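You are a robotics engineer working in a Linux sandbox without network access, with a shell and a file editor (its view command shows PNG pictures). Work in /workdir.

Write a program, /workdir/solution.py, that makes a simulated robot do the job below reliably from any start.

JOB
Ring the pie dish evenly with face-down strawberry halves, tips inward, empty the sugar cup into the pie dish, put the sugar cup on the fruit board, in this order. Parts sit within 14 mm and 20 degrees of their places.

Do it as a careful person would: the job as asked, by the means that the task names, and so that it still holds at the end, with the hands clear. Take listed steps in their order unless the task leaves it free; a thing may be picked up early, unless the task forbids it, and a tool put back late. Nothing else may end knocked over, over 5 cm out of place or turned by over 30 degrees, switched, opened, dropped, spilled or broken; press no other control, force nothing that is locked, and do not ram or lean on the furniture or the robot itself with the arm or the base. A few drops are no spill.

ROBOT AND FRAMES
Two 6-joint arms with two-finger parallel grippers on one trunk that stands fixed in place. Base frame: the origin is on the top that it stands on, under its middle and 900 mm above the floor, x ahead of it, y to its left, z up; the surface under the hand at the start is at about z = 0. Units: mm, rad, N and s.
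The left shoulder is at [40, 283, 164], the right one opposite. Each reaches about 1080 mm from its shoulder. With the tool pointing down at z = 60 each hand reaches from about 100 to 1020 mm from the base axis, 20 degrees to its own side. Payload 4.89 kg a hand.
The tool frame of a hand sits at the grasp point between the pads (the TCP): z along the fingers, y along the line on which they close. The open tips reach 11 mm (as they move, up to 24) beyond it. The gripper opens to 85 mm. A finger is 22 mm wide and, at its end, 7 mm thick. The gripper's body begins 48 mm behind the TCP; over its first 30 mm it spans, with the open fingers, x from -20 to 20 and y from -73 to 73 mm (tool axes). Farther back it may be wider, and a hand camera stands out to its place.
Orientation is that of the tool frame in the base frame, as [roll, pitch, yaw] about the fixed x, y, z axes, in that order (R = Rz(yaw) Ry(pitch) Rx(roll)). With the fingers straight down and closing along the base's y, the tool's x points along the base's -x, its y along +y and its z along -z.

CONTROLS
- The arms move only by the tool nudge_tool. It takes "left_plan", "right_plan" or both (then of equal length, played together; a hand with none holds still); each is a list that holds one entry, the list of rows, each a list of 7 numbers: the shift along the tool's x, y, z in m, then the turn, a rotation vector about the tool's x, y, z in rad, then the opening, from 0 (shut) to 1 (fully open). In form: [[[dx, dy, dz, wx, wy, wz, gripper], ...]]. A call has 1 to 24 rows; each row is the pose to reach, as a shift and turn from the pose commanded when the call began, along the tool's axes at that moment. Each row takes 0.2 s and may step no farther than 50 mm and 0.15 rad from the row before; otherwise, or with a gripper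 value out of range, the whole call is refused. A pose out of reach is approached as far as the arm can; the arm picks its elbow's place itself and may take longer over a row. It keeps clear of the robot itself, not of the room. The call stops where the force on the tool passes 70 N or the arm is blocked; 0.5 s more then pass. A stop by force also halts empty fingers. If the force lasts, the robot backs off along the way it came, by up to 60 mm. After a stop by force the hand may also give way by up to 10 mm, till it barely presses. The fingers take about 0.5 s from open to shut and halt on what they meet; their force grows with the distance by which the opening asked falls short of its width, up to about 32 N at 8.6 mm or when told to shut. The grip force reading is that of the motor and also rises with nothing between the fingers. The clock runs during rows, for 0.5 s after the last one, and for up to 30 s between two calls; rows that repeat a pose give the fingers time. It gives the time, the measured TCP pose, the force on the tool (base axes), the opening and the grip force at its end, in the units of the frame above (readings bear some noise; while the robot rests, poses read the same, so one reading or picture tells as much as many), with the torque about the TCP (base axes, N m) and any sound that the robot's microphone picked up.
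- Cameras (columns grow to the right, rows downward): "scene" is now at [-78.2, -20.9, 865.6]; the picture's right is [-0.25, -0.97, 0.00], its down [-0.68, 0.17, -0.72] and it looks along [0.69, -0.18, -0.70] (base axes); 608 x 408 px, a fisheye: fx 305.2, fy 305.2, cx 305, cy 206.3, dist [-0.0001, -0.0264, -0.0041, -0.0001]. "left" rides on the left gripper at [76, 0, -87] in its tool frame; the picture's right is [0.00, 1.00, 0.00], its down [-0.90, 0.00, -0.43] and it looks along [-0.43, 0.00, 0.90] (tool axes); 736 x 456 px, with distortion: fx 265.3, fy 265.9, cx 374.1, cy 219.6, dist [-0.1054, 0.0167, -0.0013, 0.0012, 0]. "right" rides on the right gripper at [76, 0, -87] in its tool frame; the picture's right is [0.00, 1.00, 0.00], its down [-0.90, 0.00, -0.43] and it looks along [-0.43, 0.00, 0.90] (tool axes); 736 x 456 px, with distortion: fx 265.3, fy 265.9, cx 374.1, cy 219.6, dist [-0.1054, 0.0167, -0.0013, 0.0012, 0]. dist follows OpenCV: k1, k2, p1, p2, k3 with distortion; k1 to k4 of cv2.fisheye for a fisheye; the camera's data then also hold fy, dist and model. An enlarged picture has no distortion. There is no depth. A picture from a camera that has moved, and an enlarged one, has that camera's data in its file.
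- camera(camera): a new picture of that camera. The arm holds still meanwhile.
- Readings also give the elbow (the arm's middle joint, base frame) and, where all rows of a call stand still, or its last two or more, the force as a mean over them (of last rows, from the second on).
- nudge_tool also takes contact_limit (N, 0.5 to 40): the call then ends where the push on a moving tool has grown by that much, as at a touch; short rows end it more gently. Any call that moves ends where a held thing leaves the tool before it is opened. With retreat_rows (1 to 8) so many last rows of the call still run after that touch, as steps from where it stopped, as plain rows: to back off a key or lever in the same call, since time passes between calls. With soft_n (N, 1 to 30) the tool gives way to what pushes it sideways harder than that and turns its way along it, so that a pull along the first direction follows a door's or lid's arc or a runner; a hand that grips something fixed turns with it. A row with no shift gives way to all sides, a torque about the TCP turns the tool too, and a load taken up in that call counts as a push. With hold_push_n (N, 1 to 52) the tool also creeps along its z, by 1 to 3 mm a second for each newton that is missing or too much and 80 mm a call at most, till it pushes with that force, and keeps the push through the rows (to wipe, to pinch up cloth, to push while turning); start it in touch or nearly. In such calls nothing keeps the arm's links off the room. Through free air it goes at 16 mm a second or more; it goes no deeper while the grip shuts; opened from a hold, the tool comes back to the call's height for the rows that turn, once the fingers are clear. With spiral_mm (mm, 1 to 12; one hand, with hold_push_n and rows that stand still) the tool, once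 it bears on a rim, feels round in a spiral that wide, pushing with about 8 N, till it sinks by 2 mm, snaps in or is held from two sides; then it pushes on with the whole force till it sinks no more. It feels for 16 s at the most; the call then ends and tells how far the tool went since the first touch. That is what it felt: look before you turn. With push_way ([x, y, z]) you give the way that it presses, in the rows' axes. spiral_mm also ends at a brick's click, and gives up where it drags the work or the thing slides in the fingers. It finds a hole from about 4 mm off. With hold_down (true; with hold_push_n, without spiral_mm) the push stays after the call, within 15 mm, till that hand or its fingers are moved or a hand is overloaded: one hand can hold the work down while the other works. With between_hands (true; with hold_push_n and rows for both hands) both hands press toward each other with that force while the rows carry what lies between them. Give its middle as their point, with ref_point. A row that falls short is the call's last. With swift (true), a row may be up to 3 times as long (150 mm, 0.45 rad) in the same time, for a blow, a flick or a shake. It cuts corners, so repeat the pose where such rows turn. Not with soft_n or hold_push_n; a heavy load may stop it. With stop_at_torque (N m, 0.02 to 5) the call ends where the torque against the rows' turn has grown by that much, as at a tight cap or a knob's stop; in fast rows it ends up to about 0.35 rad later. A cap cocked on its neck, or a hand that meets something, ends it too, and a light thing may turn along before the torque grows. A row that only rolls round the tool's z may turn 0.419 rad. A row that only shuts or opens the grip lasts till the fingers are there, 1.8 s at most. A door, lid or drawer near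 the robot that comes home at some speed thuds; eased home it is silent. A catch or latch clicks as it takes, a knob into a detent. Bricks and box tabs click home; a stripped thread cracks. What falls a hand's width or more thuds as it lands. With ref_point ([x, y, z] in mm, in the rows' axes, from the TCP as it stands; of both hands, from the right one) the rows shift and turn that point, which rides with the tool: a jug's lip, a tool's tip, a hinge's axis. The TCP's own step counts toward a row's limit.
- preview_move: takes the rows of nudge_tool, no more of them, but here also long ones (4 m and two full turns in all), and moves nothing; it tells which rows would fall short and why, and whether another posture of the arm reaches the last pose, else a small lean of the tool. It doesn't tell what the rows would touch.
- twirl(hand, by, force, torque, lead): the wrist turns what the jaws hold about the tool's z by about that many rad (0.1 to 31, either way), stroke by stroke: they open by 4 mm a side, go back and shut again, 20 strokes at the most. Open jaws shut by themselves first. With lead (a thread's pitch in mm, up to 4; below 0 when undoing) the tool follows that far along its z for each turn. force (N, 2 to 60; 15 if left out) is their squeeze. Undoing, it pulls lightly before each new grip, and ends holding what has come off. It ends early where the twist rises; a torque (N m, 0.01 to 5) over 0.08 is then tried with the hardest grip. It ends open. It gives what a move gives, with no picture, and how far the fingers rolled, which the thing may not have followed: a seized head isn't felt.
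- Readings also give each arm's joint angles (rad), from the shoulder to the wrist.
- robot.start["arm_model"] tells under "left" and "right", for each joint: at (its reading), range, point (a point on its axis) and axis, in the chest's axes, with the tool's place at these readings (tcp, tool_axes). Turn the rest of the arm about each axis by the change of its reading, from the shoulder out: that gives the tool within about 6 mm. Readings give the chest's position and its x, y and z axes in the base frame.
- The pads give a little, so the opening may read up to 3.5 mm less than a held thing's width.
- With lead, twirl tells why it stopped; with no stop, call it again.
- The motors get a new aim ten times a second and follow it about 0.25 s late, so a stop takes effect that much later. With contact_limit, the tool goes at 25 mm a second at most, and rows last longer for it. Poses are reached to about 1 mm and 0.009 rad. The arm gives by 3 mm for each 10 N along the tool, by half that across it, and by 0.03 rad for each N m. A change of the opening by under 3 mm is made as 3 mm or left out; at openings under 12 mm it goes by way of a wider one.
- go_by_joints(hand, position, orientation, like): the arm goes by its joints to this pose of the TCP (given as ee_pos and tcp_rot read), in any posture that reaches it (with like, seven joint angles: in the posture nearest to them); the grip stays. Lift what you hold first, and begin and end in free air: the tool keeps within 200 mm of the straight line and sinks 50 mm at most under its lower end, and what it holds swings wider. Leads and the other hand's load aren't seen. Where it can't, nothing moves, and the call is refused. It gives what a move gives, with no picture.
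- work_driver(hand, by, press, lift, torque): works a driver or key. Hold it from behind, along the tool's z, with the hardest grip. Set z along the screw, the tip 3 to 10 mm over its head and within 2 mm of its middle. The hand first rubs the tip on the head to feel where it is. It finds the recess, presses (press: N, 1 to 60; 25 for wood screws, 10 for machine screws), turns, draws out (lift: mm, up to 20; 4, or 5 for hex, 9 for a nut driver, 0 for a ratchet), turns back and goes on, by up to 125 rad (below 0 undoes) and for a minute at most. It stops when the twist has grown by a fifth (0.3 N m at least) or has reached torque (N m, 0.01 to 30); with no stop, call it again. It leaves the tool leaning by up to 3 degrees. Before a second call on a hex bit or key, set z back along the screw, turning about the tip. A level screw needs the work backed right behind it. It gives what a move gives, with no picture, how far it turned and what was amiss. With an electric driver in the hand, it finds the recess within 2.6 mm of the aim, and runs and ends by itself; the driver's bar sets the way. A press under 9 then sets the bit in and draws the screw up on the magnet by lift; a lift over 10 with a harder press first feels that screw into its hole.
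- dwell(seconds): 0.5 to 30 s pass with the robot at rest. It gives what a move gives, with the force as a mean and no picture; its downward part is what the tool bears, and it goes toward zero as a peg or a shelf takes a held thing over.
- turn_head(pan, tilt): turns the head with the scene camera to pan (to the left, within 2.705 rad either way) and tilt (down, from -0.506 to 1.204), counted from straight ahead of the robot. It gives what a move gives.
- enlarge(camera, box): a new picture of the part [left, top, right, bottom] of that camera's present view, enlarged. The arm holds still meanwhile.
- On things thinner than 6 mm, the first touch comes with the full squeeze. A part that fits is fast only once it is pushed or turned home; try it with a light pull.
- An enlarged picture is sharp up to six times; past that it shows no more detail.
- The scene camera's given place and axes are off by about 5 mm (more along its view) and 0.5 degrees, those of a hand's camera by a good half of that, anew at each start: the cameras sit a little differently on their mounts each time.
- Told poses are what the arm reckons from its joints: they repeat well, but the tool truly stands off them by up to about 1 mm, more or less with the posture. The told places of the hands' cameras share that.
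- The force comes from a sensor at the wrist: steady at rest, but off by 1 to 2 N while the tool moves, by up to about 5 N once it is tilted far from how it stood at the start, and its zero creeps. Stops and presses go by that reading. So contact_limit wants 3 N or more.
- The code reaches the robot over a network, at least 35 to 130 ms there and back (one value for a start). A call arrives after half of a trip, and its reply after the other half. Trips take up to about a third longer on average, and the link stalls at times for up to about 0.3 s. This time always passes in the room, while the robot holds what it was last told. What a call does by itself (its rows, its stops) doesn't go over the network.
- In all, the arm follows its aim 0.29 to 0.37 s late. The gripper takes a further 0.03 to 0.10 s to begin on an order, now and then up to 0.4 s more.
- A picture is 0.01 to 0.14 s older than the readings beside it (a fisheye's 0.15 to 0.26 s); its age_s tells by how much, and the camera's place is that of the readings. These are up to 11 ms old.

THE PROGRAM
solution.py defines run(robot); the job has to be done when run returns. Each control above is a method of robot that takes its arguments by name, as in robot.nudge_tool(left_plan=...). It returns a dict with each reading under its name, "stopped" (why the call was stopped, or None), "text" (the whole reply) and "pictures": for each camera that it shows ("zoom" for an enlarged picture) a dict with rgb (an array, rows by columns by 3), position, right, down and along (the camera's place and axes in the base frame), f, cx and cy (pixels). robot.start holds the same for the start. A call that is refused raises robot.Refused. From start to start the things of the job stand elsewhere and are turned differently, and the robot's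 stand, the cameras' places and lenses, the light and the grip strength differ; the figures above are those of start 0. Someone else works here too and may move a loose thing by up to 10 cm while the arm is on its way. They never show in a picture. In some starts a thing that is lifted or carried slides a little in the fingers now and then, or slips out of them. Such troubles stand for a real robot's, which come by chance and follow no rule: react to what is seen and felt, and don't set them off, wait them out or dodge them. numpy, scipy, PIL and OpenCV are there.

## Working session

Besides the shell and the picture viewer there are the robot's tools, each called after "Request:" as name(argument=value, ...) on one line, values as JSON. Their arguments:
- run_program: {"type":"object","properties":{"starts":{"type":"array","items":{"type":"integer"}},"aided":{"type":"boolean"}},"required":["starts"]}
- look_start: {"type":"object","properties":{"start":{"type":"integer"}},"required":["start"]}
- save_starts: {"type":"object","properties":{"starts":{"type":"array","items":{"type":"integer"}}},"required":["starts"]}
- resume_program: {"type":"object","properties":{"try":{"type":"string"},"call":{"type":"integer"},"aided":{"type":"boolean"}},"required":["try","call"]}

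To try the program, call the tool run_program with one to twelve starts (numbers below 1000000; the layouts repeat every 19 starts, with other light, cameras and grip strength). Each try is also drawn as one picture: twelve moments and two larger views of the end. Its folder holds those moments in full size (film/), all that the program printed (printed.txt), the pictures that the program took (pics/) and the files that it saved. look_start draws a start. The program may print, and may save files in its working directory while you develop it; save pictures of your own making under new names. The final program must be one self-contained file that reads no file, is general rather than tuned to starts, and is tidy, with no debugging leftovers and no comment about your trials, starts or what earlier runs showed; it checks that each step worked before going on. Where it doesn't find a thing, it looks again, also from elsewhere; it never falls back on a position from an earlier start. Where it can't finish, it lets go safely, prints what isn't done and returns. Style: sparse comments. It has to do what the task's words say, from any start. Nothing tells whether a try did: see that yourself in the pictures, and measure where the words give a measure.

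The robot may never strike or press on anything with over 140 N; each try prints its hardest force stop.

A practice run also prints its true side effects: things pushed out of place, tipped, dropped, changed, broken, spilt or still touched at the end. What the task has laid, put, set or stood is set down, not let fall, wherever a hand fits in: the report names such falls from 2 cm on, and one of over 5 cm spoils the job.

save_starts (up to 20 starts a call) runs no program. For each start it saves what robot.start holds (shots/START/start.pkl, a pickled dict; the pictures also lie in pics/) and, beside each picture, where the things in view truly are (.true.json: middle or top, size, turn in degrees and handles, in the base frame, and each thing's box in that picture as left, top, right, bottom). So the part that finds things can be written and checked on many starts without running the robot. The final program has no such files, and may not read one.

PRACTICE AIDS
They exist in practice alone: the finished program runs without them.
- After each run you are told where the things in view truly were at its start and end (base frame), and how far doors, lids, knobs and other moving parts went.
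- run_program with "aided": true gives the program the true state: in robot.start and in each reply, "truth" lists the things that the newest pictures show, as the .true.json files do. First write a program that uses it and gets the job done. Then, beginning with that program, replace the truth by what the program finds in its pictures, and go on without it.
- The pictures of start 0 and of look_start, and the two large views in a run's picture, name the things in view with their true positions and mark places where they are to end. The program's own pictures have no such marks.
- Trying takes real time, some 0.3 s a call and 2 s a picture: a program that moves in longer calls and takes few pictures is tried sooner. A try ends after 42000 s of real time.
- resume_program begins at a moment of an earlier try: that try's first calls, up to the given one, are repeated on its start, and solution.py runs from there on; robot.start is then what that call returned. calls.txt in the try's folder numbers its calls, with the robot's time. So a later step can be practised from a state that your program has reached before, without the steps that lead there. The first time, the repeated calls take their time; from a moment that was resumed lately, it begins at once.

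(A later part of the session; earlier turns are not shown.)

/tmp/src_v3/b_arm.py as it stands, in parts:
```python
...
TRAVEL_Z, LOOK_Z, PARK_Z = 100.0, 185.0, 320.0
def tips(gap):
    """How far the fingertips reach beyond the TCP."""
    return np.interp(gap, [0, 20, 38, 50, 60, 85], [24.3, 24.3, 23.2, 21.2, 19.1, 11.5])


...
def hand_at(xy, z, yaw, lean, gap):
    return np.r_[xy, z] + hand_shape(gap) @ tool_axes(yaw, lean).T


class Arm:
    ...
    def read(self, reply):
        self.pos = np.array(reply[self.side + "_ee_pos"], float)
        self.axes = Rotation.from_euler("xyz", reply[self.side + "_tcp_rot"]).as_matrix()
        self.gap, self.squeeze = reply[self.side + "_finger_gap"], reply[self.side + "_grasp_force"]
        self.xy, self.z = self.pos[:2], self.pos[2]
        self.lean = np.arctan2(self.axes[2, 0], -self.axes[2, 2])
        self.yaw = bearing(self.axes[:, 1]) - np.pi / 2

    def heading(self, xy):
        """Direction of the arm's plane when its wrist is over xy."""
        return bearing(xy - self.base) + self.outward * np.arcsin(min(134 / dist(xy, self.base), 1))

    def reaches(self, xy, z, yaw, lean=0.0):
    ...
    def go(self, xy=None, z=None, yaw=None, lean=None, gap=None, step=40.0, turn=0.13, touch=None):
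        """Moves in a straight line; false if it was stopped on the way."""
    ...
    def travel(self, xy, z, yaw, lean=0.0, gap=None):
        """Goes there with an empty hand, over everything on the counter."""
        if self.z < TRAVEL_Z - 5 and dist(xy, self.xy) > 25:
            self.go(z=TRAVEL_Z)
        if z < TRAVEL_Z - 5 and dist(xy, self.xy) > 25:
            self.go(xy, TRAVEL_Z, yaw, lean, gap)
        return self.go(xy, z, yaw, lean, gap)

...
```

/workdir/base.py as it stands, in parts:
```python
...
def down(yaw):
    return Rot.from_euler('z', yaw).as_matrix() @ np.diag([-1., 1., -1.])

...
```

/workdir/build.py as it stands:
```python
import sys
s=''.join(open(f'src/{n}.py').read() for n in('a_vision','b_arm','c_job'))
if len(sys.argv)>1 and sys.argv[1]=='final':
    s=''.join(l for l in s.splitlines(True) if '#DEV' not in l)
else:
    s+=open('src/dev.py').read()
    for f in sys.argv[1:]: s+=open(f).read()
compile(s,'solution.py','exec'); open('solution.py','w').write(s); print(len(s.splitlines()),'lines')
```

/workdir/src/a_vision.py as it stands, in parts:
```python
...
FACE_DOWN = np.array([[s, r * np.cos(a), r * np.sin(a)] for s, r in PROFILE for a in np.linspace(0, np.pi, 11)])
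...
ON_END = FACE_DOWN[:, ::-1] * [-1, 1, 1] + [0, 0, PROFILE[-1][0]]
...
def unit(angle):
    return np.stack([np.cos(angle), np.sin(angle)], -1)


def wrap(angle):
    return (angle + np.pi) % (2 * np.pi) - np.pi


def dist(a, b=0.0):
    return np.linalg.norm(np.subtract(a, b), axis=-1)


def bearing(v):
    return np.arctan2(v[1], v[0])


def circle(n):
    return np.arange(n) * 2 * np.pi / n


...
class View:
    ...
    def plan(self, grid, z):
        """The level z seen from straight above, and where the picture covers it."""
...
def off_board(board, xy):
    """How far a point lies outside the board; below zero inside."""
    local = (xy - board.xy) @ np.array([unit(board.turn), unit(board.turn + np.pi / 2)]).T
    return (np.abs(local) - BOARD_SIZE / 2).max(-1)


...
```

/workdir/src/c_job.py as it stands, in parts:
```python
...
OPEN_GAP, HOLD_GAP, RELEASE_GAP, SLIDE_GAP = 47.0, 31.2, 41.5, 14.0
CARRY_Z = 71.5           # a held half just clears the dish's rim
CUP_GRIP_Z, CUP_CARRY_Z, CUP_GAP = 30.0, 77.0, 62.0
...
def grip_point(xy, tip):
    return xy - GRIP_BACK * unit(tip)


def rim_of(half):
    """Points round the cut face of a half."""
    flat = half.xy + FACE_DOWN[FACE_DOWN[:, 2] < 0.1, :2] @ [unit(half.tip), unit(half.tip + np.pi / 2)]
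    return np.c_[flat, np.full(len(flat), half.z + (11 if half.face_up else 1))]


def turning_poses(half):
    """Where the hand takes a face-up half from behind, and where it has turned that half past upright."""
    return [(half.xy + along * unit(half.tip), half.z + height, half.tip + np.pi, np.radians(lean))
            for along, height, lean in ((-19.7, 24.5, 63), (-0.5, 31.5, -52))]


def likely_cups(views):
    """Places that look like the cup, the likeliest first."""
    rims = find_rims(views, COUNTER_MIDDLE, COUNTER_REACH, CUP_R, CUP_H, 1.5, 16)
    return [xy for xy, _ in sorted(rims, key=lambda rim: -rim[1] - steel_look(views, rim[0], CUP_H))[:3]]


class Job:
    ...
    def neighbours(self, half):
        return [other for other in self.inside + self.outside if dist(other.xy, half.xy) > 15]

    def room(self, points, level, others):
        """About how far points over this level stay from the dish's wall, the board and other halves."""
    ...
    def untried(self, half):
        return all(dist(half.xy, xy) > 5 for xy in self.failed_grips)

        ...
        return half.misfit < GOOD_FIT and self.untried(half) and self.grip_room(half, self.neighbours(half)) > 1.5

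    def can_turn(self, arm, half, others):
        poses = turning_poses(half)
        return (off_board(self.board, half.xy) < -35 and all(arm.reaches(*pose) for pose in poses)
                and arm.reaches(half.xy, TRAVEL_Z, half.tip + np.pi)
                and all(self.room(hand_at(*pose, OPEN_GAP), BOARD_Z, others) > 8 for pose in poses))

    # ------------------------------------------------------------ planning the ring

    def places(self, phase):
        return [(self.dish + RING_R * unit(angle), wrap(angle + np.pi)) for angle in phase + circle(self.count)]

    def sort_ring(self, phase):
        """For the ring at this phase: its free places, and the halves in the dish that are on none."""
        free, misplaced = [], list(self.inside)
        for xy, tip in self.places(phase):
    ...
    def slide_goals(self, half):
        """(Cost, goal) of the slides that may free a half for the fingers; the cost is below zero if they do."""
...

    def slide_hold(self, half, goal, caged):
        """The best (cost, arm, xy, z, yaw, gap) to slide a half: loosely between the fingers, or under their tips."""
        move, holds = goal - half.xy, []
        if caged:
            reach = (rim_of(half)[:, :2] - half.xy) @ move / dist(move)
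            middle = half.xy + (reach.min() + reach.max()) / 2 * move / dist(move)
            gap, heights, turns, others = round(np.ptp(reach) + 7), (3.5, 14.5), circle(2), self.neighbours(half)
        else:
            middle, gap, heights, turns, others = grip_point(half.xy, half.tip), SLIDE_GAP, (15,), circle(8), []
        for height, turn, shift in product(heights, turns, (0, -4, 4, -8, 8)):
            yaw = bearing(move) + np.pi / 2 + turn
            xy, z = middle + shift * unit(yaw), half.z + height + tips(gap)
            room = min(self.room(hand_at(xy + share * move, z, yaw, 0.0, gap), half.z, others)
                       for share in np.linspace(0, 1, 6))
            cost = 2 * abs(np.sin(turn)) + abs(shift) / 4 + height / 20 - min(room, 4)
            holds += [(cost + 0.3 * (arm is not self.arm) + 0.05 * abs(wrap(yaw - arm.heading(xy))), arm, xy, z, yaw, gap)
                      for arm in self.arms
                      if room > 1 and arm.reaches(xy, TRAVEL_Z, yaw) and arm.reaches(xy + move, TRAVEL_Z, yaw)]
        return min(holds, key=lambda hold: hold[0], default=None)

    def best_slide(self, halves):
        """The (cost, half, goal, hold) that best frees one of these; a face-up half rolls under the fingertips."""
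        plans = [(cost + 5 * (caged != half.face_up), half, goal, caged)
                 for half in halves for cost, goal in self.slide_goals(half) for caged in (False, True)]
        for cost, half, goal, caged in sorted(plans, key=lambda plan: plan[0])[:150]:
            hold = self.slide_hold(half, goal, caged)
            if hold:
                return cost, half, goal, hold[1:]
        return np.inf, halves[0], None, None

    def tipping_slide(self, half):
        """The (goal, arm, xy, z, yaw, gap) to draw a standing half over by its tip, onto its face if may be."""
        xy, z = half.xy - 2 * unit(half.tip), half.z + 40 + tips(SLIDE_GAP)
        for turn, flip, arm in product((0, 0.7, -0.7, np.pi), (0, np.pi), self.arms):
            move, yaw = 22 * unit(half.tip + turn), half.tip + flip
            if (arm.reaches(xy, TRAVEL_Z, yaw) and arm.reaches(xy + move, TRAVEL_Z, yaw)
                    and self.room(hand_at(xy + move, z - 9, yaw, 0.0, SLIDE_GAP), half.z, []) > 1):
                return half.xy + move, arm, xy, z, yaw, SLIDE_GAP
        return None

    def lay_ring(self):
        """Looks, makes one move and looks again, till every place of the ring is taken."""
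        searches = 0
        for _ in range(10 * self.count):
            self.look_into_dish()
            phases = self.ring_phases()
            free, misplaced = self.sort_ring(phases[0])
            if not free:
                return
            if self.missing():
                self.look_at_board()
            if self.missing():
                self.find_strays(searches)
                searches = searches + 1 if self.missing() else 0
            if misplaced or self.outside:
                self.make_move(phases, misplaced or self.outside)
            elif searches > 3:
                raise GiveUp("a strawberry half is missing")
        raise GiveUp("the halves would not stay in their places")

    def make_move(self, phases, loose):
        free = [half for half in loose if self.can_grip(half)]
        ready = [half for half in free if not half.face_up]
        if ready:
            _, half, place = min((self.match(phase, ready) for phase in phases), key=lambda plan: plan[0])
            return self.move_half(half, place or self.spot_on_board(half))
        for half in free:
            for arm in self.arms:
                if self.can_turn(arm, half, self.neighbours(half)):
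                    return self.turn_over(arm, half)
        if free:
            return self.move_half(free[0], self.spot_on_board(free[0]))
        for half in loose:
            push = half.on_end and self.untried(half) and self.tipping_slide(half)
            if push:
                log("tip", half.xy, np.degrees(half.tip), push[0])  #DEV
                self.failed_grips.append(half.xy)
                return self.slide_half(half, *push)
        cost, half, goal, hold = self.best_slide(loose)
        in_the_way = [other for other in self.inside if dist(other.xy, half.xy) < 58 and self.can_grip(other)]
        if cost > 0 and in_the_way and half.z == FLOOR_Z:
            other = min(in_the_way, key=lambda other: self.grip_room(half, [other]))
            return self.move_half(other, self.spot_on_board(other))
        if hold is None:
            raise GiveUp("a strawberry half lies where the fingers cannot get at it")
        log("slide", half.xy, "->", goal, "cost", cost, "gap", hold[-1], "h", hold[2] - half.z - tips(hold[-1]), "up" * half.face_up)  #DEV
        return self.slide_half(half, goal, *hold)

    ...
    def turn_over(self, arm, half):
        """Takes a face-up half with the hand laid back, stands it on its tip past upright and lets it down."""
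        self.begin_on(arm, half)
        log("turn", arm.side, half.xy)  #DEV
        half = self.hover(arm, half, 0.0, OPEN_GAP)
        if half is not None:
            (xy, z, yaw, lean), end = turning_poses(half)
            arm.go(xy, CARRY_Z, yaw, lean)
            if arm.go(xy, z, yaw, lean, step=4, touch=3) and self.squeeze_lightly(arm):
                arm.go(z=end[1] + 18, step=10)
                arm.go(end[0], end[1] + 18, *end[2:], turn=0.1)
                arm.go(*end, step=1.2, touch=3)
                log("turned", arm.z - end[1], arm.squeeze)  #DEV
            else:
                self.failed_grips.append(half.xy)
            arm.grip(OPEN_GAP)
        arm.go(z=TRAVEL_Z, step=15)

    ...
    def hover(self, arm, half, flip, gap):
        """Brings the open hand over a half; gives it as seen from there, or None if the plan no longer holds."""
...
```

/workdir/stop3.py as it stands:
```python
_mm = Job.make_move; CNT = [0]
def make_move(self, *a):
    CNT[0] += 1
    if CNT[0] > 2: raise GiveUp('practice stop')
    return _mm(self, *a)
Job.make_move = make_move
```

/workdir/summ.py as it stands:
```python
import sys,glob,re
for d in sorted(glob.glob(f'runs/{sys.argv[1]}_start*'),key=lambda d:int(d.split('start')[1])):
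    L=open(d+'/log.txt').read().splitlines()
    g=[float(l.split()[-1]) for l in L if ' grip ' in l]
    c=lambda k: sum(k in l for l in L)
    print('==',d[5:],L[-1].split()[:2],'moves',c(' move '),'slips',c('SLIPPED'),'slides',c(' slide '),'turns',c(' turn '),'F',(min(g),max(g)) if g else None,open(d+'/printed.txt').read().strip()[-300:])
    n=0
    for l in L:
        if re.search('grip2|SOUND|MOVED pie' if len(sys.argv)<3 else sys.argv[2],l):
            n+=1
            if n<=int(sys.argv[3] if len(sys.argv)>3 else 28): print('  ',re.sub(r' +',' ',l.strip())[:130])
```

```bash
cd /workdir && grep -v TILTED $(ls -d runs/*_start109 | tail -1)/log.txt | sed -E 's/ +/ /g' | cut -c1-140 | head -40
```

```text
 394.1 c4 p0 above [641.9 -0.9 99.8] (((654.0 19.0 34.0) 90 -30.0)) (0.5 0.4 0.6)
 395.4 c6 p1 0 [642.4 0.3 55.3] (((654.0 19.0 34.0) 90 -30.0)) (0.3 0.1 0.9)
 396.4 c8 p2 1 [644.9 3.1 58.6] (((654.0 19.0 34.0) 90 -30.0)) (0.4 -0.4 0.5)
 397.5 c10 p3 2 [646.9 8.3 60.8] (((654.0 21.0 34.0) 90 -30.0)) (0.7 -0.4 0)
 398.5 c12 p4 3 [650.6 12.7 63.6] (((657.0 25.0 34.0) 90 -32.0)) (0.1 0.1 -0.3)
 399.6 c14 p5 4 [651.7 16.8 66.8] (((658.0 27.0 34.0) 90 -28.0)) (0.2 0 -0.4)
 400.6 c16 p6 5 [655. 21.5 70.7] (((659.0 30.0 34.0) 85 -34.0)) (0.3 -0.4 -0.3)
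 401.7 c18 p7 6 [657.3 25.3 71.8] (((660.0 32.0 34.0) 85 -36.0)) (0.1 -0.5 0.2)
 402.7 c20 p8 7 [659.6 30.3 76.1] (((662.0 32.0 34.0) 90 -26.0)) (-0.1 -0.2 0.1)
 403.8 c22 p9 8 [661.7 34.2 78.7] (((662.0 32.0 34.0) 90 -24.0)) (0.2 -0.4 -0.2)
 404.8 c24 p10 end [661.8 34.1 99.6] (((662.0 32.0 34.0) 90 -24.0)) (0.6 0 -0.5)
```

```bash
cd /workdir && python3 - <<'E'
p='src/c_job.py'; s=open(p).read()
a=s.index("    def tipping_slide("); b=s.index("    def lay_ring(")
s=s[:a]+s[b:]
a=s.index("        for half in loose:\n            push ="); b=s.index("        cost, half, goal, hold = self.best_slide(loose)")
s=s[:a]+s[b:]
a=s.index("def rim_of("); b=s.index("def likely_cups(")
s=s[:a]+'''def rim_of(half):
    """Points round a half where it is widest."""
    rim = ON_END[np.abs(ON_END[:, 2] - 10) < 1] if half.on_end else FACE_DOWN[FACE_DOWN[:, 2] < 0.1]
    flat = half.xy + rim[:, :2] @ [unit(half.tip), unit(half.tip + np.pi / 2)]
    return np.c_[flat, np.full(len(flat), half.z + (11 if half.face_up or half.on_end else 1))]


def turning_poses(half):
    """Where the hand takes a face-up or standing half, and where it has turned that half past its balance."""
    poses = ((-10, 29, 22), (3, 27, -22)) if half.on_end else ((-19.7, 24.5, 63), (-0.5, 31.5, -52))
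    return [(half.xy + along * unit(half.tip), half.z + height, half.tip + np.pi, np.radians(lean))
            for along, height, lean in poses]


'''+s[b:]
old=s[s.index("    def can_turn("):s.index("    # ------------------------------------------------------------ planning the ring")]
s=s.replace(old,'''    def can_turn(self, arm, half, others):
        poses, margin = turning_poses(half), 2 if half.on_end else 8
        return ((half.on_end or off_board(self.board, half.xy) < -35) and all(arm.reaches(*pose) for pose in poses)
                and arm.reaches(half.xy, TRAVEL_Z, half.tip + np.pi)
                and all(self.room(hand_at(*pose, OPEN_GAP), half.z, others) > margin for pose in poses))

''')
s=s.replace('''        for half in free:
            for arm in self.arms:''','''        for half in free + [half for half in loose if half.on_end and self.untried(half)]:
            for arm in self.arms:''')
s=s.replace("5 * (caged != half.face_up)","5 * (caged != (half.face_up or half.on_end))")
s=s.replace('''        """Takes a face-up half with the hand laid back, stands it on its tip past upright and lets it down."""''',
'''        """Takes a half with the hand laid back, turns it till it leans toward its face and lets it down."""''')
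s=s.replace('''        half = self.hover(arm, half, 0.0, OPEN_GAP)
        if half is not None:
            (xy, z, yaw, lean), end = turning_poses(half)
            arm.go(xy, CARRY_Z, yaw, lean)
''','''        half = half if half.on_end else self.hover(arm, half, 0.0, OPEN_GAP)
        if half is not None:
            (xy, z, yaw, lean), end = turning_poses(half)
            arm.travel(xy, z + 42, yaw, lean, OPEN_GAP)
''')
open(p,'w').write(s)
E
python3 build.py res.py stop3.py
```

```text
1328 lines
```

Request:
resume_program(try="029_start109", call=238, aided=true)

```text
start 109: the program ran to its end; ended at 487 s after 53 calls; force stops 0; side effects: none; picture: runs/034_start109/film.png
truly, at the start (base frame, mm): pie dish middle [655.0, -242.0, 20.0], turned -89.0 degrees; strawberry half middle [666.0, 18.0, 21.0], turned 88.0 degrees; strawberry half middle [698.0, 71.0, 21.0], turned -121.0 degrees; strawberry half middle [705.0, 134.0, 21.0], turned 65.0 degrees; strawberry half middle [727.0, 196.0, 21.0], turned 46.0 degrees; strawberry half middle [612.0, 68.0, 21.0], turned -81.0 degrees; strawberry half middle [621.0, 134.0, 21.0], turned 56.0 degrees; strawberry half middle [653.0, 188.0, 21.0], turned -82.0 degrees; sugar cup middle [551.0, -416.0, 17.0], turned -169.0 degrees; fruit board middle [664.0, 117.0, 6.0], turned 71.0 degrees; strawberry slice middle [394.0, -84.0, 60.0], turned 86.0 degrees; strawberry slice middle [385.0, -98.0, 70.0], turned -155.0 degrees; strawberry top middle [459.0, 181.0, 21.0], turned -116.0 degrees; tablespoon middle [405.0, 4.0, 28.0], turned -178.0 degrees; strawberry slice middle [365.0, -59.0, 51.0], turned -86.0 degrees; strawberry slice middle [357.0, -68.0, 56.0], turned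 110.0 degrees
truly, at the end (base frame, mm): pie dish middle [655.0, -242.0, 20.0], turned -89.0 degrees; strawberry half middle [706.0, -237.0, 14.0], turned 96.0 degrees; strawberry half middle [647.0, -297.0, 14.0], turned -5.0 degrees; strawberry half middle [683.0, -198.0, 14.0], turned 148.0 degrees; strawberry half middle [631.0, -122.0, 7.0], turned -58.0 degrees; strawberry half middle [610.0, -270.0, 14.0], turned -58.0 degrees; strawberry half middle [691.0, -279.0, 14.0], turned 46.0 degrees; strawberry half middle [605.0, -223.0, 14.0], turned -108.0 degrees; sugar cup middle [551.0, -416.0, 17.0], turned -169.0 degrees; fruit board middle [664.0, 117.0, 6.0], turned 71.0 degrees; scraps tub lid middle [649.0, 600.0, 135.0], turned to -0.0 degrees (shut 0.0, open 108.0); sugar dish middle [435.0, -485.0, 23.0], turned -90.0 degrees; strawberry middle [442.0, 353.0, 14.0], turned -71.0 degrees; kitchen scale tare button middle [564.0, -615.0, 19.0], slid to -0.0 (shut 0.0, open 2.0); scraps tub middle [650.0, 600.0, 64.0], turned -90.0 degrees; tea towel middle [345.0, 602.0, 3.0], its own corners [[178.0, 716.0, 1.0], [180.0, 711.0, 3.0], [187.0, 712.0, 4.0], [192.0, 712.0, 6.0]], 27% lying open
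truly, parts that move: scraps tub lid turns from 0 (shut) to 108 (open) degrees: -0 at the start, -0 to -0 on the way, -0 at the end; clamshell lid turns from 0 (shut) to 180 (open) degrees: 180 at the start, 180 to 180 on the way, 180 at the end; kitchen scale tare button slides from 0 (shut) to 2 (open) mm: -0 at the start, -0 to -0 on the way, -0 at the end
Not done from this step on: resumed (practice stop)
```

```bash
cd /workdir && grep -E 'grip|SLIP|SOUND|slide|turn| tip |MOVED pie|DONE|replan|not seen|TILTED| move |pressed|z 12|stopped' $(ls -d runs/*_start109 | tail -1)/log.txt | sed -E 's/ +/ /g' | cut -c1-110 | head -40
```

```text
 390.0 c3 p-1 TILTED (654.0 19.0 34.0) 90 -30.0
 390.0 c3 p-1 TILTED (631.0 -122.0 7.0) 169 -58.0
 390.0 c3 p0 ? strawberry half [658.4 27.8] err [4.4 8.8] 1.9 tilt 90 z 12.0 fit 1.8
 399.6 c7 p2 ? strawberry half [659. 28.3] err [5. 9.3] -0.531 tilt 90 z 12.0 fit 1.7
 405.5 c11 p4 ? strawberry half [659. 28.3] err [5. 9.3] -0.531 tilt 90 z 12.0 fit 1.7
 409.6 c12 p4 turn left [659. 28.3]
 418.9 c16 p4 grip 34.7 12.9
 426.3 c19 p4 turned 0.4 13.0
 443.8 c26 p6 ? strawberry half [659.8 32.2] err [-0.2 0.2] -0.424 tilt 0 z 12.0 fit 0.264
 448.6 c30 p8 ? strawberry half [659.8 32.2] err [-0.2 0.2] -0.424 tilt 0 z 12.0 fit 0.264
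 448.6 c30 p8 move right [659.8 32.2] -> [ 647.8 -295.5] flip 0 
 459.6 c34 p9 ? strawberry half [660.9 32. ] err [ 0.9 -0. ] -0.0913 tilt 0 z 12.0 fit 0.327
 464.4 c37 p9 stopped [657.3 26.3 33.6] stopped in row 6 (right hand): the force on the tool changed by as muc
 466.6 c39 p9 grip 34.0 9.5
```

```bash
cd /workdir && python3 - <<'E'
p='src/c_job.py'; s=open(p).read()
a=s.index("    def slide_hold("); b=s.index("    def lay_ring(")
s=s[:a]+'''    def slide_hold(self, half, goal, height):
        """The best (arm, xy, z, yaw, gap) to slide a half: under the fingertips, or loosely between the fingers."""
        move, holds = goal - half.xy, []
        if height == PRESS_HEIGHT:
            middle, gap, turns, others = grip_point(half.xy, half.tip), SLIDE_GAP, circle(8), []
        else:
            reach = (rim_of(half)[:, :2] - half.xy) @ move / dist(move)
            middle = half.xy + (reach.min() + reach.max()) / 2 * move / dist(move)
            gap, turns, others = round(np.ptp(reach) + 7), circle(2), self.neighbours(half)
        for turn, shift in product(turns, (0, -4, 4, -8, 8)):
            yaw = bearing(move) + np.pi / 2 + turn
            xy, z = middle + shift * unit(yaw), half.z + height + tips(gap)
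            room = min(self.room(hand_at(xy + share * move, z, yaw, 0.0, gap), half.z, others)
                       for share in np.linspace(0, 1, 6))
            for arm in self.arms:
                if room > 1 and arm.reaches(xy, TRAVEL_Z, yaw) and arm.reaches(xy + move, TRAVEL_Z, yaw):
                    effort = 0.3 * (arm is not self.arm) + 0.05 * abs(wrap(yaw - arm.heading(xy)))
                    holds.append((2 * abs(np.sin(turn)) + abs(shift) / 4 - min(room, 4) + effort, arm, xy, z, yaw, gap))
        return min(holds, key=lambda hold: hold[0])[1:] if holds else None

    def best_slide(self, halves):
        """The (cost, half, goal, hold) that best frees one of these; only a face-down half follows the fingertips."""
        plans = [(cost + extra[half.face_up or half.on_end], half, goal, height)
                 for half in halves for cost, goal in self.slide_goals(half)
                 for height, extra in ((PRESS_HEIGHT, (0, 6)), (3.5, (5, 0)), (8, (6, 0.5)), (13.5, (9, 3.5)))]
        for cost, half, goal, height in sorted(plans, key=lambda plan: plan[0])[:500]:
            hold = self.slide_hold(half, goal, height)
            if hold:
                return cost, half, goal, hold
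        return np.inf, halves[0], None, None

'''+s[b:]
s=s.replace("CARRY_Z = 71.5 ","PRESS_HEIGHT = 15.0      # where the fingertips meet the back of a half\nCARRY_Z = 71.5 ")
open(p,'w').write(s)
E
sed -i "s/^SEED = 1; KINDS = .*/SEED = 2; KINDS = ['rim', 'dish', 'dish', 'edge', 'any']/" drop.py && python3 build.py drop.py
```

```text
1336 lines
```

Request:
run_program(starts=[115,116,117,118,119,120], aided=true)

```text
start 115: the program ran to its end; ended at 546 s after 341 calls; force stops 0; side effects: none; picture: runs/035_start115/film.png
truly, at the start (base frame, mm): pie dish middle [676.0, -99.0, 20.0], turned -94.0 degrees; strawberry half middle [717.0, 128.0, 21.0], turned 120.0 degrees; strawberry half middle [716.0, 190.0, 21.0], turned -89.0 degrees; strawberry half middle [689.0, 247.0, 21.0], turned 97.0 degrees; strawberry half middle [674.0, 312.0, 21.0], turned 78.0 degrees; strawberry half middle [645.0, 142.0, 21.0], turned -49.0 degrees; strawberry half middle [617.0, 202.0, 21.0], turned 88.0 degrees; strawberry half middle [616.0, 265.0, 21.0], turned -50.0 degrees; sugar cup middle [723.0, -282.0, 17.0], turned -25.0 degrees; fruit board middle [663.0, 211.0, 6.0], turned 103.0 degrees; strawberry top middle [459.0, 281.0, 21.0], turned -116.0 degrees; strawberry top middle [484.0, 281.0, 13.0], turned -98.0 degrees; strawberry top middle [421.0, 279.0, 11.0], turned -111.0 degrees; strawberry top middle [446.0, 309.0, 10.0], turned -96.0 degrees; clamshell lid middle [415.0, 296.0, 13.0], turned to 180.0 degrees (shut 0.0, open 180.0); strawberry top middle [473.0, 337.0, 10.0], turned -101.0 degrees
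truly, at the end (base frame, mm): pie dish middle [676.0, -99.0, 20.0], turned -94.0 degrees; strawberry half middle [622.0, -96.0, 14.0], turned -96.0 degrees; strawberry half middle [644.0, -54.0, 14.0], turned -146.0 degrees; strawberry half middle [692.0, -49.0, 14.0], turned 165.0 degrees; strawberry half middle [721.0, -127.0, 14.0], turned 59.0 degrees; strawberry half middle [683.0, -150.0, 14.0], turned 9.0 degrees; strawberry half middle [725.0, -81.0, 14.0], turned 111.0 degrees; strawberry half middle [640.0, -136.0, 14.0], turned -44.0 degrees; sugar cup middle [723.0, -282.0, 17.0], turned -25.0 degrees; fruit board middle [663.0, 211.0, 6.0], turned 103.0 degrees; strawberry middle [442.0, 453.0, 14.0], turned -71.0 degrees; strawberry middle [390.0, 445.0, 14.0], turned -74.0 degrees; strawberry clamshell middle [395.0, 421.0, 19.0], turned -81.0 degrees; strawberry middle [448.0, 406.0, 15.0], turned 76.0 degrees; kitchen scale tare button middle [564.0, -515.0, 19.0], slid to -0.0 (shut 0.0, open 2.0); strawberry middle [404.0, 400.0, 15.0], turned -106.0 degrees
truly, parts that move: clamshell lid turns from 0 (shut) to 180 (open) degrees: 180 at the start, 180 to 180 on the way, 180 at the end; kitchen scale tare button slides from 0 (shut) to 2 (open) mm: -0 at the start, -0 to -0 on the way, -0 at the end

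start 116: the program ran to its end; ended at 418 s after 271 calls; force stops 0; side effects: none; picture: runs/035_start116/film.png
truly, at the start (base frame, mm): pie dish middle [670.0, -65.0, 20.0], turned 147.0 degrees; strawberry half middle [624.0, 346.0, 21.0], turned -70.0 degrees; strawberry half middle [613.0, 285.0, 21.0], turned 81.0 degrees; strawberry half middle [630.0, 224.0, 21.0], turned -94.0 degrees; strawberry half middle [632.0, 157.0, 21.0], turned -113.0 degrees; strawberry half middle [692.0, 319.0, 21.0], turned 121.0 degrees; strawberry half middle [708.0, 255.0, 21.0], turned -102.0 degrees; strawberry half middle [698.0, 193.0, 21.0], turned 119.0 degrees; sugar cup middle [629.0, -306.0, 17.0], turned 166.0 degrees; fruit board middle [661.0, 255.0, 6.0], turned -87.0 degrees; strawberry slice middle [385.0, -48.0, 70.0], turned -155.0 degrees; strawberry slice middle [383.0, -73.0, 54.0], turned -47.0 degrees; strawberry slice middle [366.0, -78.0, 55.0], turned -32.0 degrees; strawberry slice middle [372.0, -55.0, 60.0], turned 126.0 degrees; strawberry slice middle [393.0, -56.0, 48.0], turned -38.0 degrees; strawberry slice middle [394.0, -34.0, 60.0], turned 86.0 degrees
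truly, at the end (base frame, mm): pie dish middle [670.0, -65.0, 20.0], turned 147.0 degrees; strawberry half middle [652.0, -115.0, 14.0], turned -19.0 degrees; strawberry half middle [723.0, -72.0, 14.0], turned 82.0 degrees; strawberry half middle [621.0, -84.0, 14.0], turned -71.0 degrees; strawberry half middle [664.0, -11.0, 14.0], turned -173.0 degrees; strawberry half middle [709.0, -28.0, 14.0], turned 137.0 degrees; strawberry half middle [625.0, -38.0, 14.0], turned -122.0 degrees; strawberry half middle [699.0, -110.0, 14.0], turned 34.0 degrees; sugar cup middle [629.0, -306.0, 17.0], turned 166.0 degrees; fruit board middle [661.0, 255.0, 6.0], turned -87.0 degrees; sugar dish middle [435.0, -435.0, 23.0], turned -90.0 degrees; scraps tub lid middle [649.0, 650.0, 135.0], turned to -0.0 degrees (shut 0.0, open 108.0); strawberry middle [442.0, 403.0, 14.0], turned -71.0 degrees; kitchen scale tare button middle [564.0, -565.0, 19.0], slid to -0.0 (shut 0.0, open 2.0); strawberry middle [390.0, 395.0, 14.0], turned -74.0 degrees; strawberry clamshell middle [395.0, 371.0, 19.0], turned -81.0 degrees
truly, parts that move: scraps tub lid turns from 0 (shut) to 108 (open) degrees: -0 at the start, -0 to -0 on the way, -0 at the end; kitchen scale tare button slides from 0 (shut) to 2 (open) mm: -0 at the start, -0 to -0 on the way, -0 at the end; clamshell lid turns from 0 (shut) to 180 (open) degrees: 180 at the start, 180 to 180 on the way, 180 at the end

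start 117: the program ran to its end; ended at 1940 s after 1090 calls; force stops 0; side effects: halved berry broken; halved berry broken; halved berry broken; halved berry broken; picture: runs/035_start117/film.png
truly, at the start (base frame, mm): pie dish middle [691.0, -140.0, 20.0], turned -119.0 degrees; strawberry half middle [594.0, 267.0, 21.0], turned -64.0 degrees; strawberry half middle [591.0, 205.0, 21.0], turned 87.0 degrees; strawberry half middle [614.0, 146.0, 21.0], turned -87.0 degrees; strawberry half middle [623.0, 81.0, 21.0], turned -106.0 degrees; strawberry half middle [665.0, 248.0, 21.0], turned 127.0 degrees; strawberry half middle [688.0, 186.0, 21.0], turned -96.0 degrees; strawberry half middle [685.0, 123.0, 21.0], turned 126.0 degrees; sugar cup middle [676.0, -336.0, 17.0], turned -175.0 degrees; fruit board middle [642.0, 180.0, 6.0], turned -81.0 degrees; strawberry slice middle [385.0, -98.0, 70.0], turned -155.0 degrees; strawberry slice middle [383.0, -123.0, 54.0], turned -47.0 degrees; strawberry slice middle [394.0, -84.0, 60.0], turned 86.0 degrees; strawberry slice middle [372.0, -105.0, 60.0], turned 126.0 degrees; strawberry slice middle [366.0, -128.0, 55.0], turned -32.0 degrees; strawberry top middle [459.0, 181.0, 21.0], turned -116.0 degrees
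truly, at the end (base frame, mm): pie dish middle [691.0, -140.0, 20.0], turned -119.0 degrees; strawberry half middle [654.0, -178.0, 14.0], turned -46.0 degrees; strawberry half middle [734.0, -168.0, 14.0], turned 56.0 degrees; strawberry half middle [636.0, -136.0, 14.0], turned -95.0 degrees; strawberry half middle [683.0, 22.0, 9.0], turned 1.0 degrees; strawberry half middle [666.0, 83.0, 21.0], turned 164.0 degrees; strawberry half middle [661.0, -96.0, 14.0], turned -146.0 degrees; strawberry half middle [739.0, -124.0, 14.0], turned 114.0 degrees; sugar cup middle [676.0, -336.0, 17.0], turned -175.0 degrees; fruit board middle [642.0, 180.0, 6.0], turned -81.0 degrees; scraps tub lid middle [649.0, 600.0, 135.0], turned to -0.0 degrees (shut 0.0, open 108.0); sugar dish middle [435.0, -485.0, 23.0], turned -90.0 degrees; strawberry middle [442.0, 353.0, 14.0], turned -71.0 degrees; kitchen scale tare button middle [564.0, -615.0, 19.0], slid to -0.0 (shut 0.0, open 2.0); scraps tub middle [650.0, 600.0, 64.0], turned -90.0 degrees; tea towel middle [345.0, 602.0, 3.0], its own corners [[178.0, 716.0, 1.0], [180.0, 711.0, 3.0], [187.0, 712.0, 4.0], [192.0, 712.0, 6.0]], 27% lying open
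truly, parts that move: clamshell lid turns from 0 (shut) to 180 (open) degrees: 180 at the start, 180 to 180 on the way, 180 at the end; scraps tub lid turns from 0 (shut) to 108 (open) degrees: -0 at the start, -0 to -0 on the way, -0 at the end; kitchen scale tare button slides from 0 (shut) to 2 (open) mm: -0 at the start, -0 to -0 on the way, -0 at the end
Not done from this step on: ring (the halves would not stay in their places)

start 118: the program ran to its end; ended at 418 s after 271 calls; force stops 0; side effects: none; picture: runs/035_start118/film.png
truly, at the start (base frame, mm): pie dish middle [656.0, -333.0, 20.0], turned 87.0 degrees; strawberry half middle [707.0, -126.0, 21.0], turned 119.0 degrees; strawberry half middle [707.0, -65.0, 21.0], turned -90.0 degrees; strawberry half middle [681.0, -7.0, 21.0], turned 96.0 degrees; strawberry half middle [668.0, 58.0, 21.0], turned 77.0 degrees; strawberry half middle [635.0, -111.0, 21.0], turned -50.0 degrees; strawberry half middle [609.0, -50.0, 21.0], turned 87.0 degrees; strawberry half middle [609.0, 13.0, 21.0], turned -51.0 degrees; sugar cup middle [631.0, -503.0, 17.0], turned 151.0 degrees; fruit board middle [655.0, -42.0, 6.0], turned 102.0 degrees; sugar dish middle [435.0, -585.0, 23.0], turned -90.0 degrees; strawberry top middle [459.0, 81.0, 21.0], turned -116.0 degrees; strawberry top middle [484.0, 81.0, 13.0], turned -98.0 degrees; strawberry top middle [473.0, 138.0, 10.0], turned -101.0 degrees; strawberry top middle [446.0, 110.0, 10.0], turned -96.0 degrees; strawberry slice middle [366.0, -228.0, 55.0], turned -32.0 degrees
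truly, at the end (base frame, mm): pie dish middle [656.0, -333.0, 20.0], turned 87.0 degrees; strawberry half middle [696.0, -301.0, 14.0], turned 130.0 degrees; strawberry half middle [614.0, -301.0, 14.0], turned -128.0 degrees; strawberry half middle [655.0, -280.0, 14.0], turned -178.0 degrees; strawberry half middle [707.0, -345.0, 14.0], turned 78.0 degrees; strawberry half middle [633.0, -381.0, 14.0], turned -23.0 degrees; strawberry half middle [680.0, -380.0, 14.0], turned 27.0 degrees; strawberry half middle [604.0, -348.0, 14.0], turned -77.0 degrees; sugar cup middle [631.0, -503.0, 17.0], turned 151.0 degrees; fruit board middle [655.0, -42.0, 6.0], turned 102.0 degrees; scraps tub lid middle [649.0, 500.0, 135.0], turned to -0.0 degrees (shut 0.0, open 108.0); sugar dish middle [435.0, -585.0, 23.0], turned -90.0 degrees; scraps tub middle [650.0, 500.0, 64.0], turned -90.0 degrees; tea towel middle [345.0, 502.0, 3.0], its own corners [[178.0, 616.0, 1.0], [180.0, 611.0, 3.0], [187.0, 612.0, 4.0], [191.0, 612.0, 6.0]], 27% lying open; teaspoon middle [265.0, -600.0, 7.0], turned -15.0 degrees; scraps tub handle middle [698.0, 499.0, 47.0], turned to -138.0 degrees (shut -138.0, open 138.0)
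truly, parts that move: scraps tub lid turns from 0 (shut) to 108 (open) degrees: -0 at the start, -0 to -0 on the way, -0 at the end; scraps tub handle turns from -138 (shut) to 138 (open) degrees: -138 at the start, -138 to -138 on the way, -138 at the end; clamshell lid turns from 0 (shut) to 180 (open) degrees: 180 at the start, 180 to 180 on the way, 180 at the end

start 119: the program ran to its end; ended at 495 s after 320 calls; force stops 0; side effects: none; picture: runs/035_start119/film.png
truly, at the start (base frame, mm): pie dish middle [634.0, -135.0, 20.0], turned -57.0 degrees; strawberry half middle [678.0, 95.0, 21.0], turned 114.0 degrees; strawberry half middle [685.0, 156.0, 21.0], turned -96.0 degrees; strawberry half middle [664.0, 216.0, 21.0], turned 90.0 degrees; strawberry half middle [658.0, 282.0, 21.0], turned 71.0 degrees; strawberry half middle [608.0, 117.0, 21.0], turned -56.0 degrees; strawberry half middle [588.0, 180.0, 21.0], turned 81.0 degrees; strawberry half middle [594.0, 243.0, 21.0], turned -57.0 degrees; sugar cup middle [551.0, -323.0, 17.0], turned 100.0 degrees; fruit board middle [635.0, 183.0, 6.0], turned 96.0 degrees; strawberry top middle [409.0, 281.0, 21.0], turned -116.0 degrees; strawberry top middle [434.0, 281.0, 13.0], turned -98.0 degrees; strawberry top middle [396.0, 309.0, 10.0], turned -96.0 degrees; strawberry top middle [423.0, 337.0, 10.0], turned -101.0 degrees; strawberry top middle [371.0, 279.0, 11.0], turned -111.0 degrees; clamshell lid middle [365.0, 296.0, 13.0], turned to 180.0 degrees (shut 0.0, open 180.0)
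truly, at the end (base frame, mm): pie dish middle [634.0, -135.0, 20.0], turned -57.0 degrees; strawberry half middle [682.0, -152.0, 14.0], turned 70.0 degrees; strawberry half middle [596.0, -98.0, 14.0], turned -135.0 degrees; strawberry half middle [640.0, -83.0, 14.0], turned 177.0 degrees; strawberry half middle [652.0, -183.0, 14.0], turned 22.0 degrees; strawberry half middle [607.0, -178.0, 14.0], turned -33.0 degrees; strawberry half middle [679.0, -107.0, 14.0], turned 123.0 degrees; strawberry half middle [582.0, -141.0, 14.0], turned -84.0 degrees; sugar cup middle [551.0, -323.0, 17.0], turned 100.0 degrees; fruit board middle [635.0, 183.0, 6.0], turned 96.0 degrees; kitchen scale tare button middle [514.0, -515.0, 19.0], slid to -0.0 (shut 0.0, open 2.0); scraps tub lid middle [599.0, 700.0, 135.0], turned to -0.0 degrees (shut 0.0, open 108.0); strawberry middle [392.0, 453.0, 14.0], turned -71.0 degrees; strawberry middle [398.0, 406.0, 15.0], turned 76.0 degrees; strawberry middle [340.0, 445.0, 14.0], turned -74.0 degrees; sugar dish middle [385.0, -385.0, 23.0], turned -90.0 degrees
truly, parts that move: clamshell lid turns from 0 (shut) to 180 (open) degrees: 180 at the start, 180 to 180 on the way, 180 at the end; kitchen scale tare button slides from 0 (shut) to 2 (open) mm: -0 at the start, -0 to -0 on the way, -0 at the end; scraps tub lid turns from 0 (shut) to 108 (open) degrees: -0 at the start, -0 to -0 on the way, -0 at the end

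start 120: the program ran to its end; ended at 951 s after 561 calls; force stops 0; side effects: none; picture: runs/035_start120/film.png
truly, at the start (base frame, mm): pie dish middle [659.0, -254.0, 20.0], turned -74.0 degrees; strawberry half middle [687.0, -55.0, 21.0], turned 108.0 degrees; strawberry half middle [700.0, 5.0, 21.0], turned -102.0 degrees; strawberry half middle [686.0, 67.0, 21.0], turned 84.0 degrees; strawberry half middle [686.0, 134.0, 21.0], turned 65.0 degrees; strawberry half middle [620.0, -25.0, 21.0], turned -62.0 degrees; strawberry half middle [606.0, 39.0, 21.0], turned 76.0 degrees; strawberry half middle [619.0, 101.0, 21.0], turned -63.0 degrees; sugar cup middle [635.0, -477.0, 17.0], turned -141.0 degrees; fruit board middle [653.0, 38.0, 6.0], turned 90.0 degrees; strawberry top middle [459.0, 131.0, 21.0], turned -116.0 degrees; strawberry top middle [484.0, 131.0, 13.0], turned -98.0 degrees; strawberry top middle [446.0, 160.0, 10.0], turned -96.0 degrees; strawberry top middle [473.0, 188.0, 10.0], turned -101.0 degrees; strawberry top middle [421.0, 129.0, 11.0], turned -111.0 degrees; clamshell lid middle [415.0, 146.0, 13.0], turned to 180.0 degrees (shut 0.0, open 180.0)
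truly, at the end (base frame, mm): pie dish middle [659.0, -254.0, 20.0], turned -74.0 degrees; strawberry half middle [614.0, -224.0, 14.0], turned -122.0 degrees; strawberry half middle [654.0, -202.0, 14.0], turned -172.0 degrees; strawberry half middle [696.0, -216.0, 14.0], turned 139.0 degrees; strawberry half middle [711.0, -259.0, 14.0], turned 84.0 degrees; strawberry half middle [687.0, -298.0, 14.0], turned 34.0 degrees; strawberry half middle [642.0, -304.0, 14.0], turned -17.0 degrees; strawberry half middle [609.0, -271.0, 14.0], turned -71.0 degrees; sugar cup middle [635.0, -477.0, 17.0], turned -141.0 degrees; fruit board middle [653.0, 38.0, 6.0], turned 91.0 degrees; scraps tub lid middle [649.0, 550.0, 135.0], turned to -0.0 degrees (shut 0.0, open 108.0); sugar dish middle [435.0, -535.0, 23.0], turned -90.0 degrees; scraps tub middle [650.0, 550.0, 64.0], turned -90.0 degrees; tea towel middle [345.0, 552.0, 3.0], its own corners [[178.0, 666.0, 1.0], [180.0, 661.0, 3.0], [187.0, 662.0, 4.0], [191.0, 662.0, 6.0]], 27% lying open; teaspoon middle [265.0, -550.0, 7.0], turned -15.0 degrees; kitchen scale tare button middle [564.0, -665.0, 19.0], slid to -0.0 (shut 0.0, open 2.0)
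truly, parts that move: clamshell lid turns from 0 (shut) to 180 (open) degrees: 180 at the start, 180 to 180 on the way, 180 at the end; scraps tub lid turns from 0 (shut) to 108 (open) degrees: -0 at the start, -0 to -0 on the way, -0 at the end; kitchen scale tare button slides from 0 (shut) to 2 (open) mm: -0 at the start, -0 to -0 on the way, -0 at the end; scraps tub handle turns from -138 (shut) to 138 (open) degrees: -138 at the start, -138 to -138 on the way, -138 at the end
```

```bash
cd /workdir && python3 summ.py 035 'XXX' 0; grep -E ' grip|DROP|SLIP|SOUND|slide|turn|MOVED pie|DONE|replan|not seen| move |touch' runs/035_start117/log.txt | sed -E 's/ +/ /g; s/ c[0-9]+ / /' | cut -c1-90 | head -70
```

```text
== 035_start115 ['541.6', 'c340'] moves 13 slips 3 slides 2 turns 2 F (6.7, 10.8) 
== 035_start116 ['413.0', 'c270'] moves 11 slips 3 slides 2 turns 1 F (8.3, 10.6) 
== 035_start117 ['1928.6', 'c1083'] moves 14 slips 4 slides 56 turns 0 F (0.0, 11.1) Not done from this step on: ring (the halves would not stay in their places)
== 035_start118 ['414.8', 'c270'] moves 12 slips 3 slides 1 turns 1 F (7.3, 9.9) 
== 035_start119 ['490.7', 'c319'] moves 12 slips 3 slides 1 turns 2 F (7.1, 10.7) 
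== 035_start120 ['948.0', 'c560'] moves 14 slips 5 slides 12 turns 2 F (6.7, 8.8) 
 41.2 p9 move left [614. 142.4] -> [ 638. -146.2] flip 0 
 56.1 p10 touch -0.8 47.0
 58.8 p10 grip 34.7 0
 60.7 p10 grip2 30.1 0.3
 68.6 p12 move left [623.9 80.4] -> [658.5 -98.8] flip 3.1 
 80.5 p13 touch -0.7 47.0
 83.1 p13 grip 33.6 11.1
 88.8 p13 DROP dish [651. -79.7] d 72.8
 88.8 p13 SLIPPED [652.1 -79.4 71.2]
 101.7 p17 move right [611.6 10.9] -> [ 702.7 -191.1] flip 0 
 132.9 p21 touch -1.2 47.0
 135.4 p21 grip 31.2 0.1
 137.5 p21 grip2 28.0 9.0
 142.5 p21 DROP rim [629.4 -40.8] d 116.2
 142.5 p21 SLIPPED [652.9 -91.8 70.9]
 154.6 p25 move right [610.2 20.7] -> [ 696.2 -192. ] flip 0 
 161.7 p26 touch -0.717 41.5
 163.8 p26 grip 31.7 0.2
 166.4 p26 grip2 27.5 0.1
 181.6 p30 move right [684. 124.1] -> [ 739.7 -121.7] flip 0 
 191.5 p31 touch -0.9 47.0
 194.0 p31 grip 31.2 0.1
 195.9 p31 grip2 28.5 6.6
 200.9 p31 DROP edge [708.4 54.2] d 194.3
 200.9 p31 SLIPPED [720.6 -0.3 71.8]
 211.6 p35 move right [682.9 126.4] -> [ 739.8 -122.3] flip 0 
 219.8 p36 touch -1.0 47.0
 222.0 p36 grip 30.7 0.4
 223.9 p36 grip2 28.0 10.5
 237.6 p38 move right [686.8 185.8] -> [ 637.4 -132.8] flip 0 
 248.8 p39 touch -1.2 47.0
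 251.5 p39 grip 33.3 0
 253.4 p39 grip2 29.1 0.1
 267.0 p43 move right [590.8 206.4] -> [ 735.3 -168.3] flip 0 
 278.1 p44 touch -1.0 47.0
 281.1 p44 grip 32.8 5.7
 284.1 p44 SLIPPED [642.6 91.5 72.1]
 295.3 p48 move left [664.1 248. ] -> [708.6 -89.8] flip 0 
 308.5 p49 touch -0.6 47.0
 310.9 p49 grip 33.3 8.9
 325.4 p51 move left [593.2 266.9] -> [ 653.5 -177.6] flip 0 
 339.0 p52 touch -0.6 47.0
 342.0 p52 grip 33.3 9.0
 357.2 p54 slide [683.3 187.5] -> [692.3 187.5] cost -4.8 gap 52 h 3.5 up
 384.1 p58 slide [688.6 189. ] -> [696.4 193.5] cost -4.8 gap 51 h 3.5 up
 408.8 p62 move left [695.9 189.2] -> [662.7 -95.1] flip 3.1 
 417.6 p63 touch -0.6 47.0
 419.8 p63 grip 31.7 0.1
 421.9 p63 grip2 27.5 5.9
 437.2 p65 slide [611.2 20.5] -> [608.1 12.1] cost -4.8 gap 14.0 h 15.0 
 463.5 p69 slide [609.2 16. ] -> [602.3 10.2] cost -4.8 gap 14.0 h 15.0 
 489.2 p73 slide [604.2 11.5] -> [613.2 11.5] cost -4.8 gap 14.0 h 15.0 
 516.8 p77 slide [616.2 11.7] -> [607.3 10.2] cost -4.8 gap 14.0 h 15.0 
 541.2 p81 slide [606.7 9.7] -> [608.3 0.8] cost -4.8 gap 14.0 h 15.0 
 569.1 p85 slide [607.7 5.5] -> [615.5 10. ] cost -4.8 gap 14.0 h 15.0 
 596.2 p89 slide [616.4 10.1] -> [622.1 3.2] cost -4.8 gap 14.0 h 15.0 
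 625.8 p93 slide [621.5 4.4] -> [630.5 4.4] cost -4.8 gap 14.0 h 15.0 
 655.5 p97 slide [633.1 3.6] -> [640.8 8.1] cost -4.8 gap 14.0 h 15.0 
 681.3 p101 slide [641.9 8.4] -> [650.9 8.4] cost -4.8 gap 14.0 h 15.0 
 709.1 p105 slide [652.3 8. ] -> [660.1 12.5] cost -4.8 gap 14.0 h 15.0 
 736.0 p109 slide [659.9 12.4] -> [668.9 12.4] cost -4.8 gap 14.0 h 15.0 
 762.3 p113 slide [672.2 12.6] -> [680. 17.1] cost -4.8 gap 14.0 h 15.0 
 787.0 p117 slide [680.7 17.1] -> [689.7 17.1] cost -4.8 gap 14.0 h 15.0 
 812.9 p121 slide [692.9 17.4] -> [700.7 21.9] cost -4.8 gap 14.0 h 15.0 
 840.6 p125 slide [701.3 21.6] -> [710.3 21.6] cost -4.8 gap 14.0 h 15.0 
 867.5 p129 slide [714.3 22.1] -> [722.1 26.6] cost -4.8 gap 14.0 h 15.0 
 894.6 p133 slide [722.7 27.2] -> [713.9 28.8] cost -4.8 gap 14.0 h 15.0 
 920.3 p137 slide [710.7 29.3] -> [702.2 26.2] cost -4.8 gap 14.0 h 15.0 
 944.9 p141 slide [701.9 26.2] -> [696.1 19.3] cost -4.8 gap 14.0 h 15.0 
 968.7 p145 slide [697.9 21.3] -> [689.4 24.4] cost -4.8 gap 14.0 h 15.0 
```

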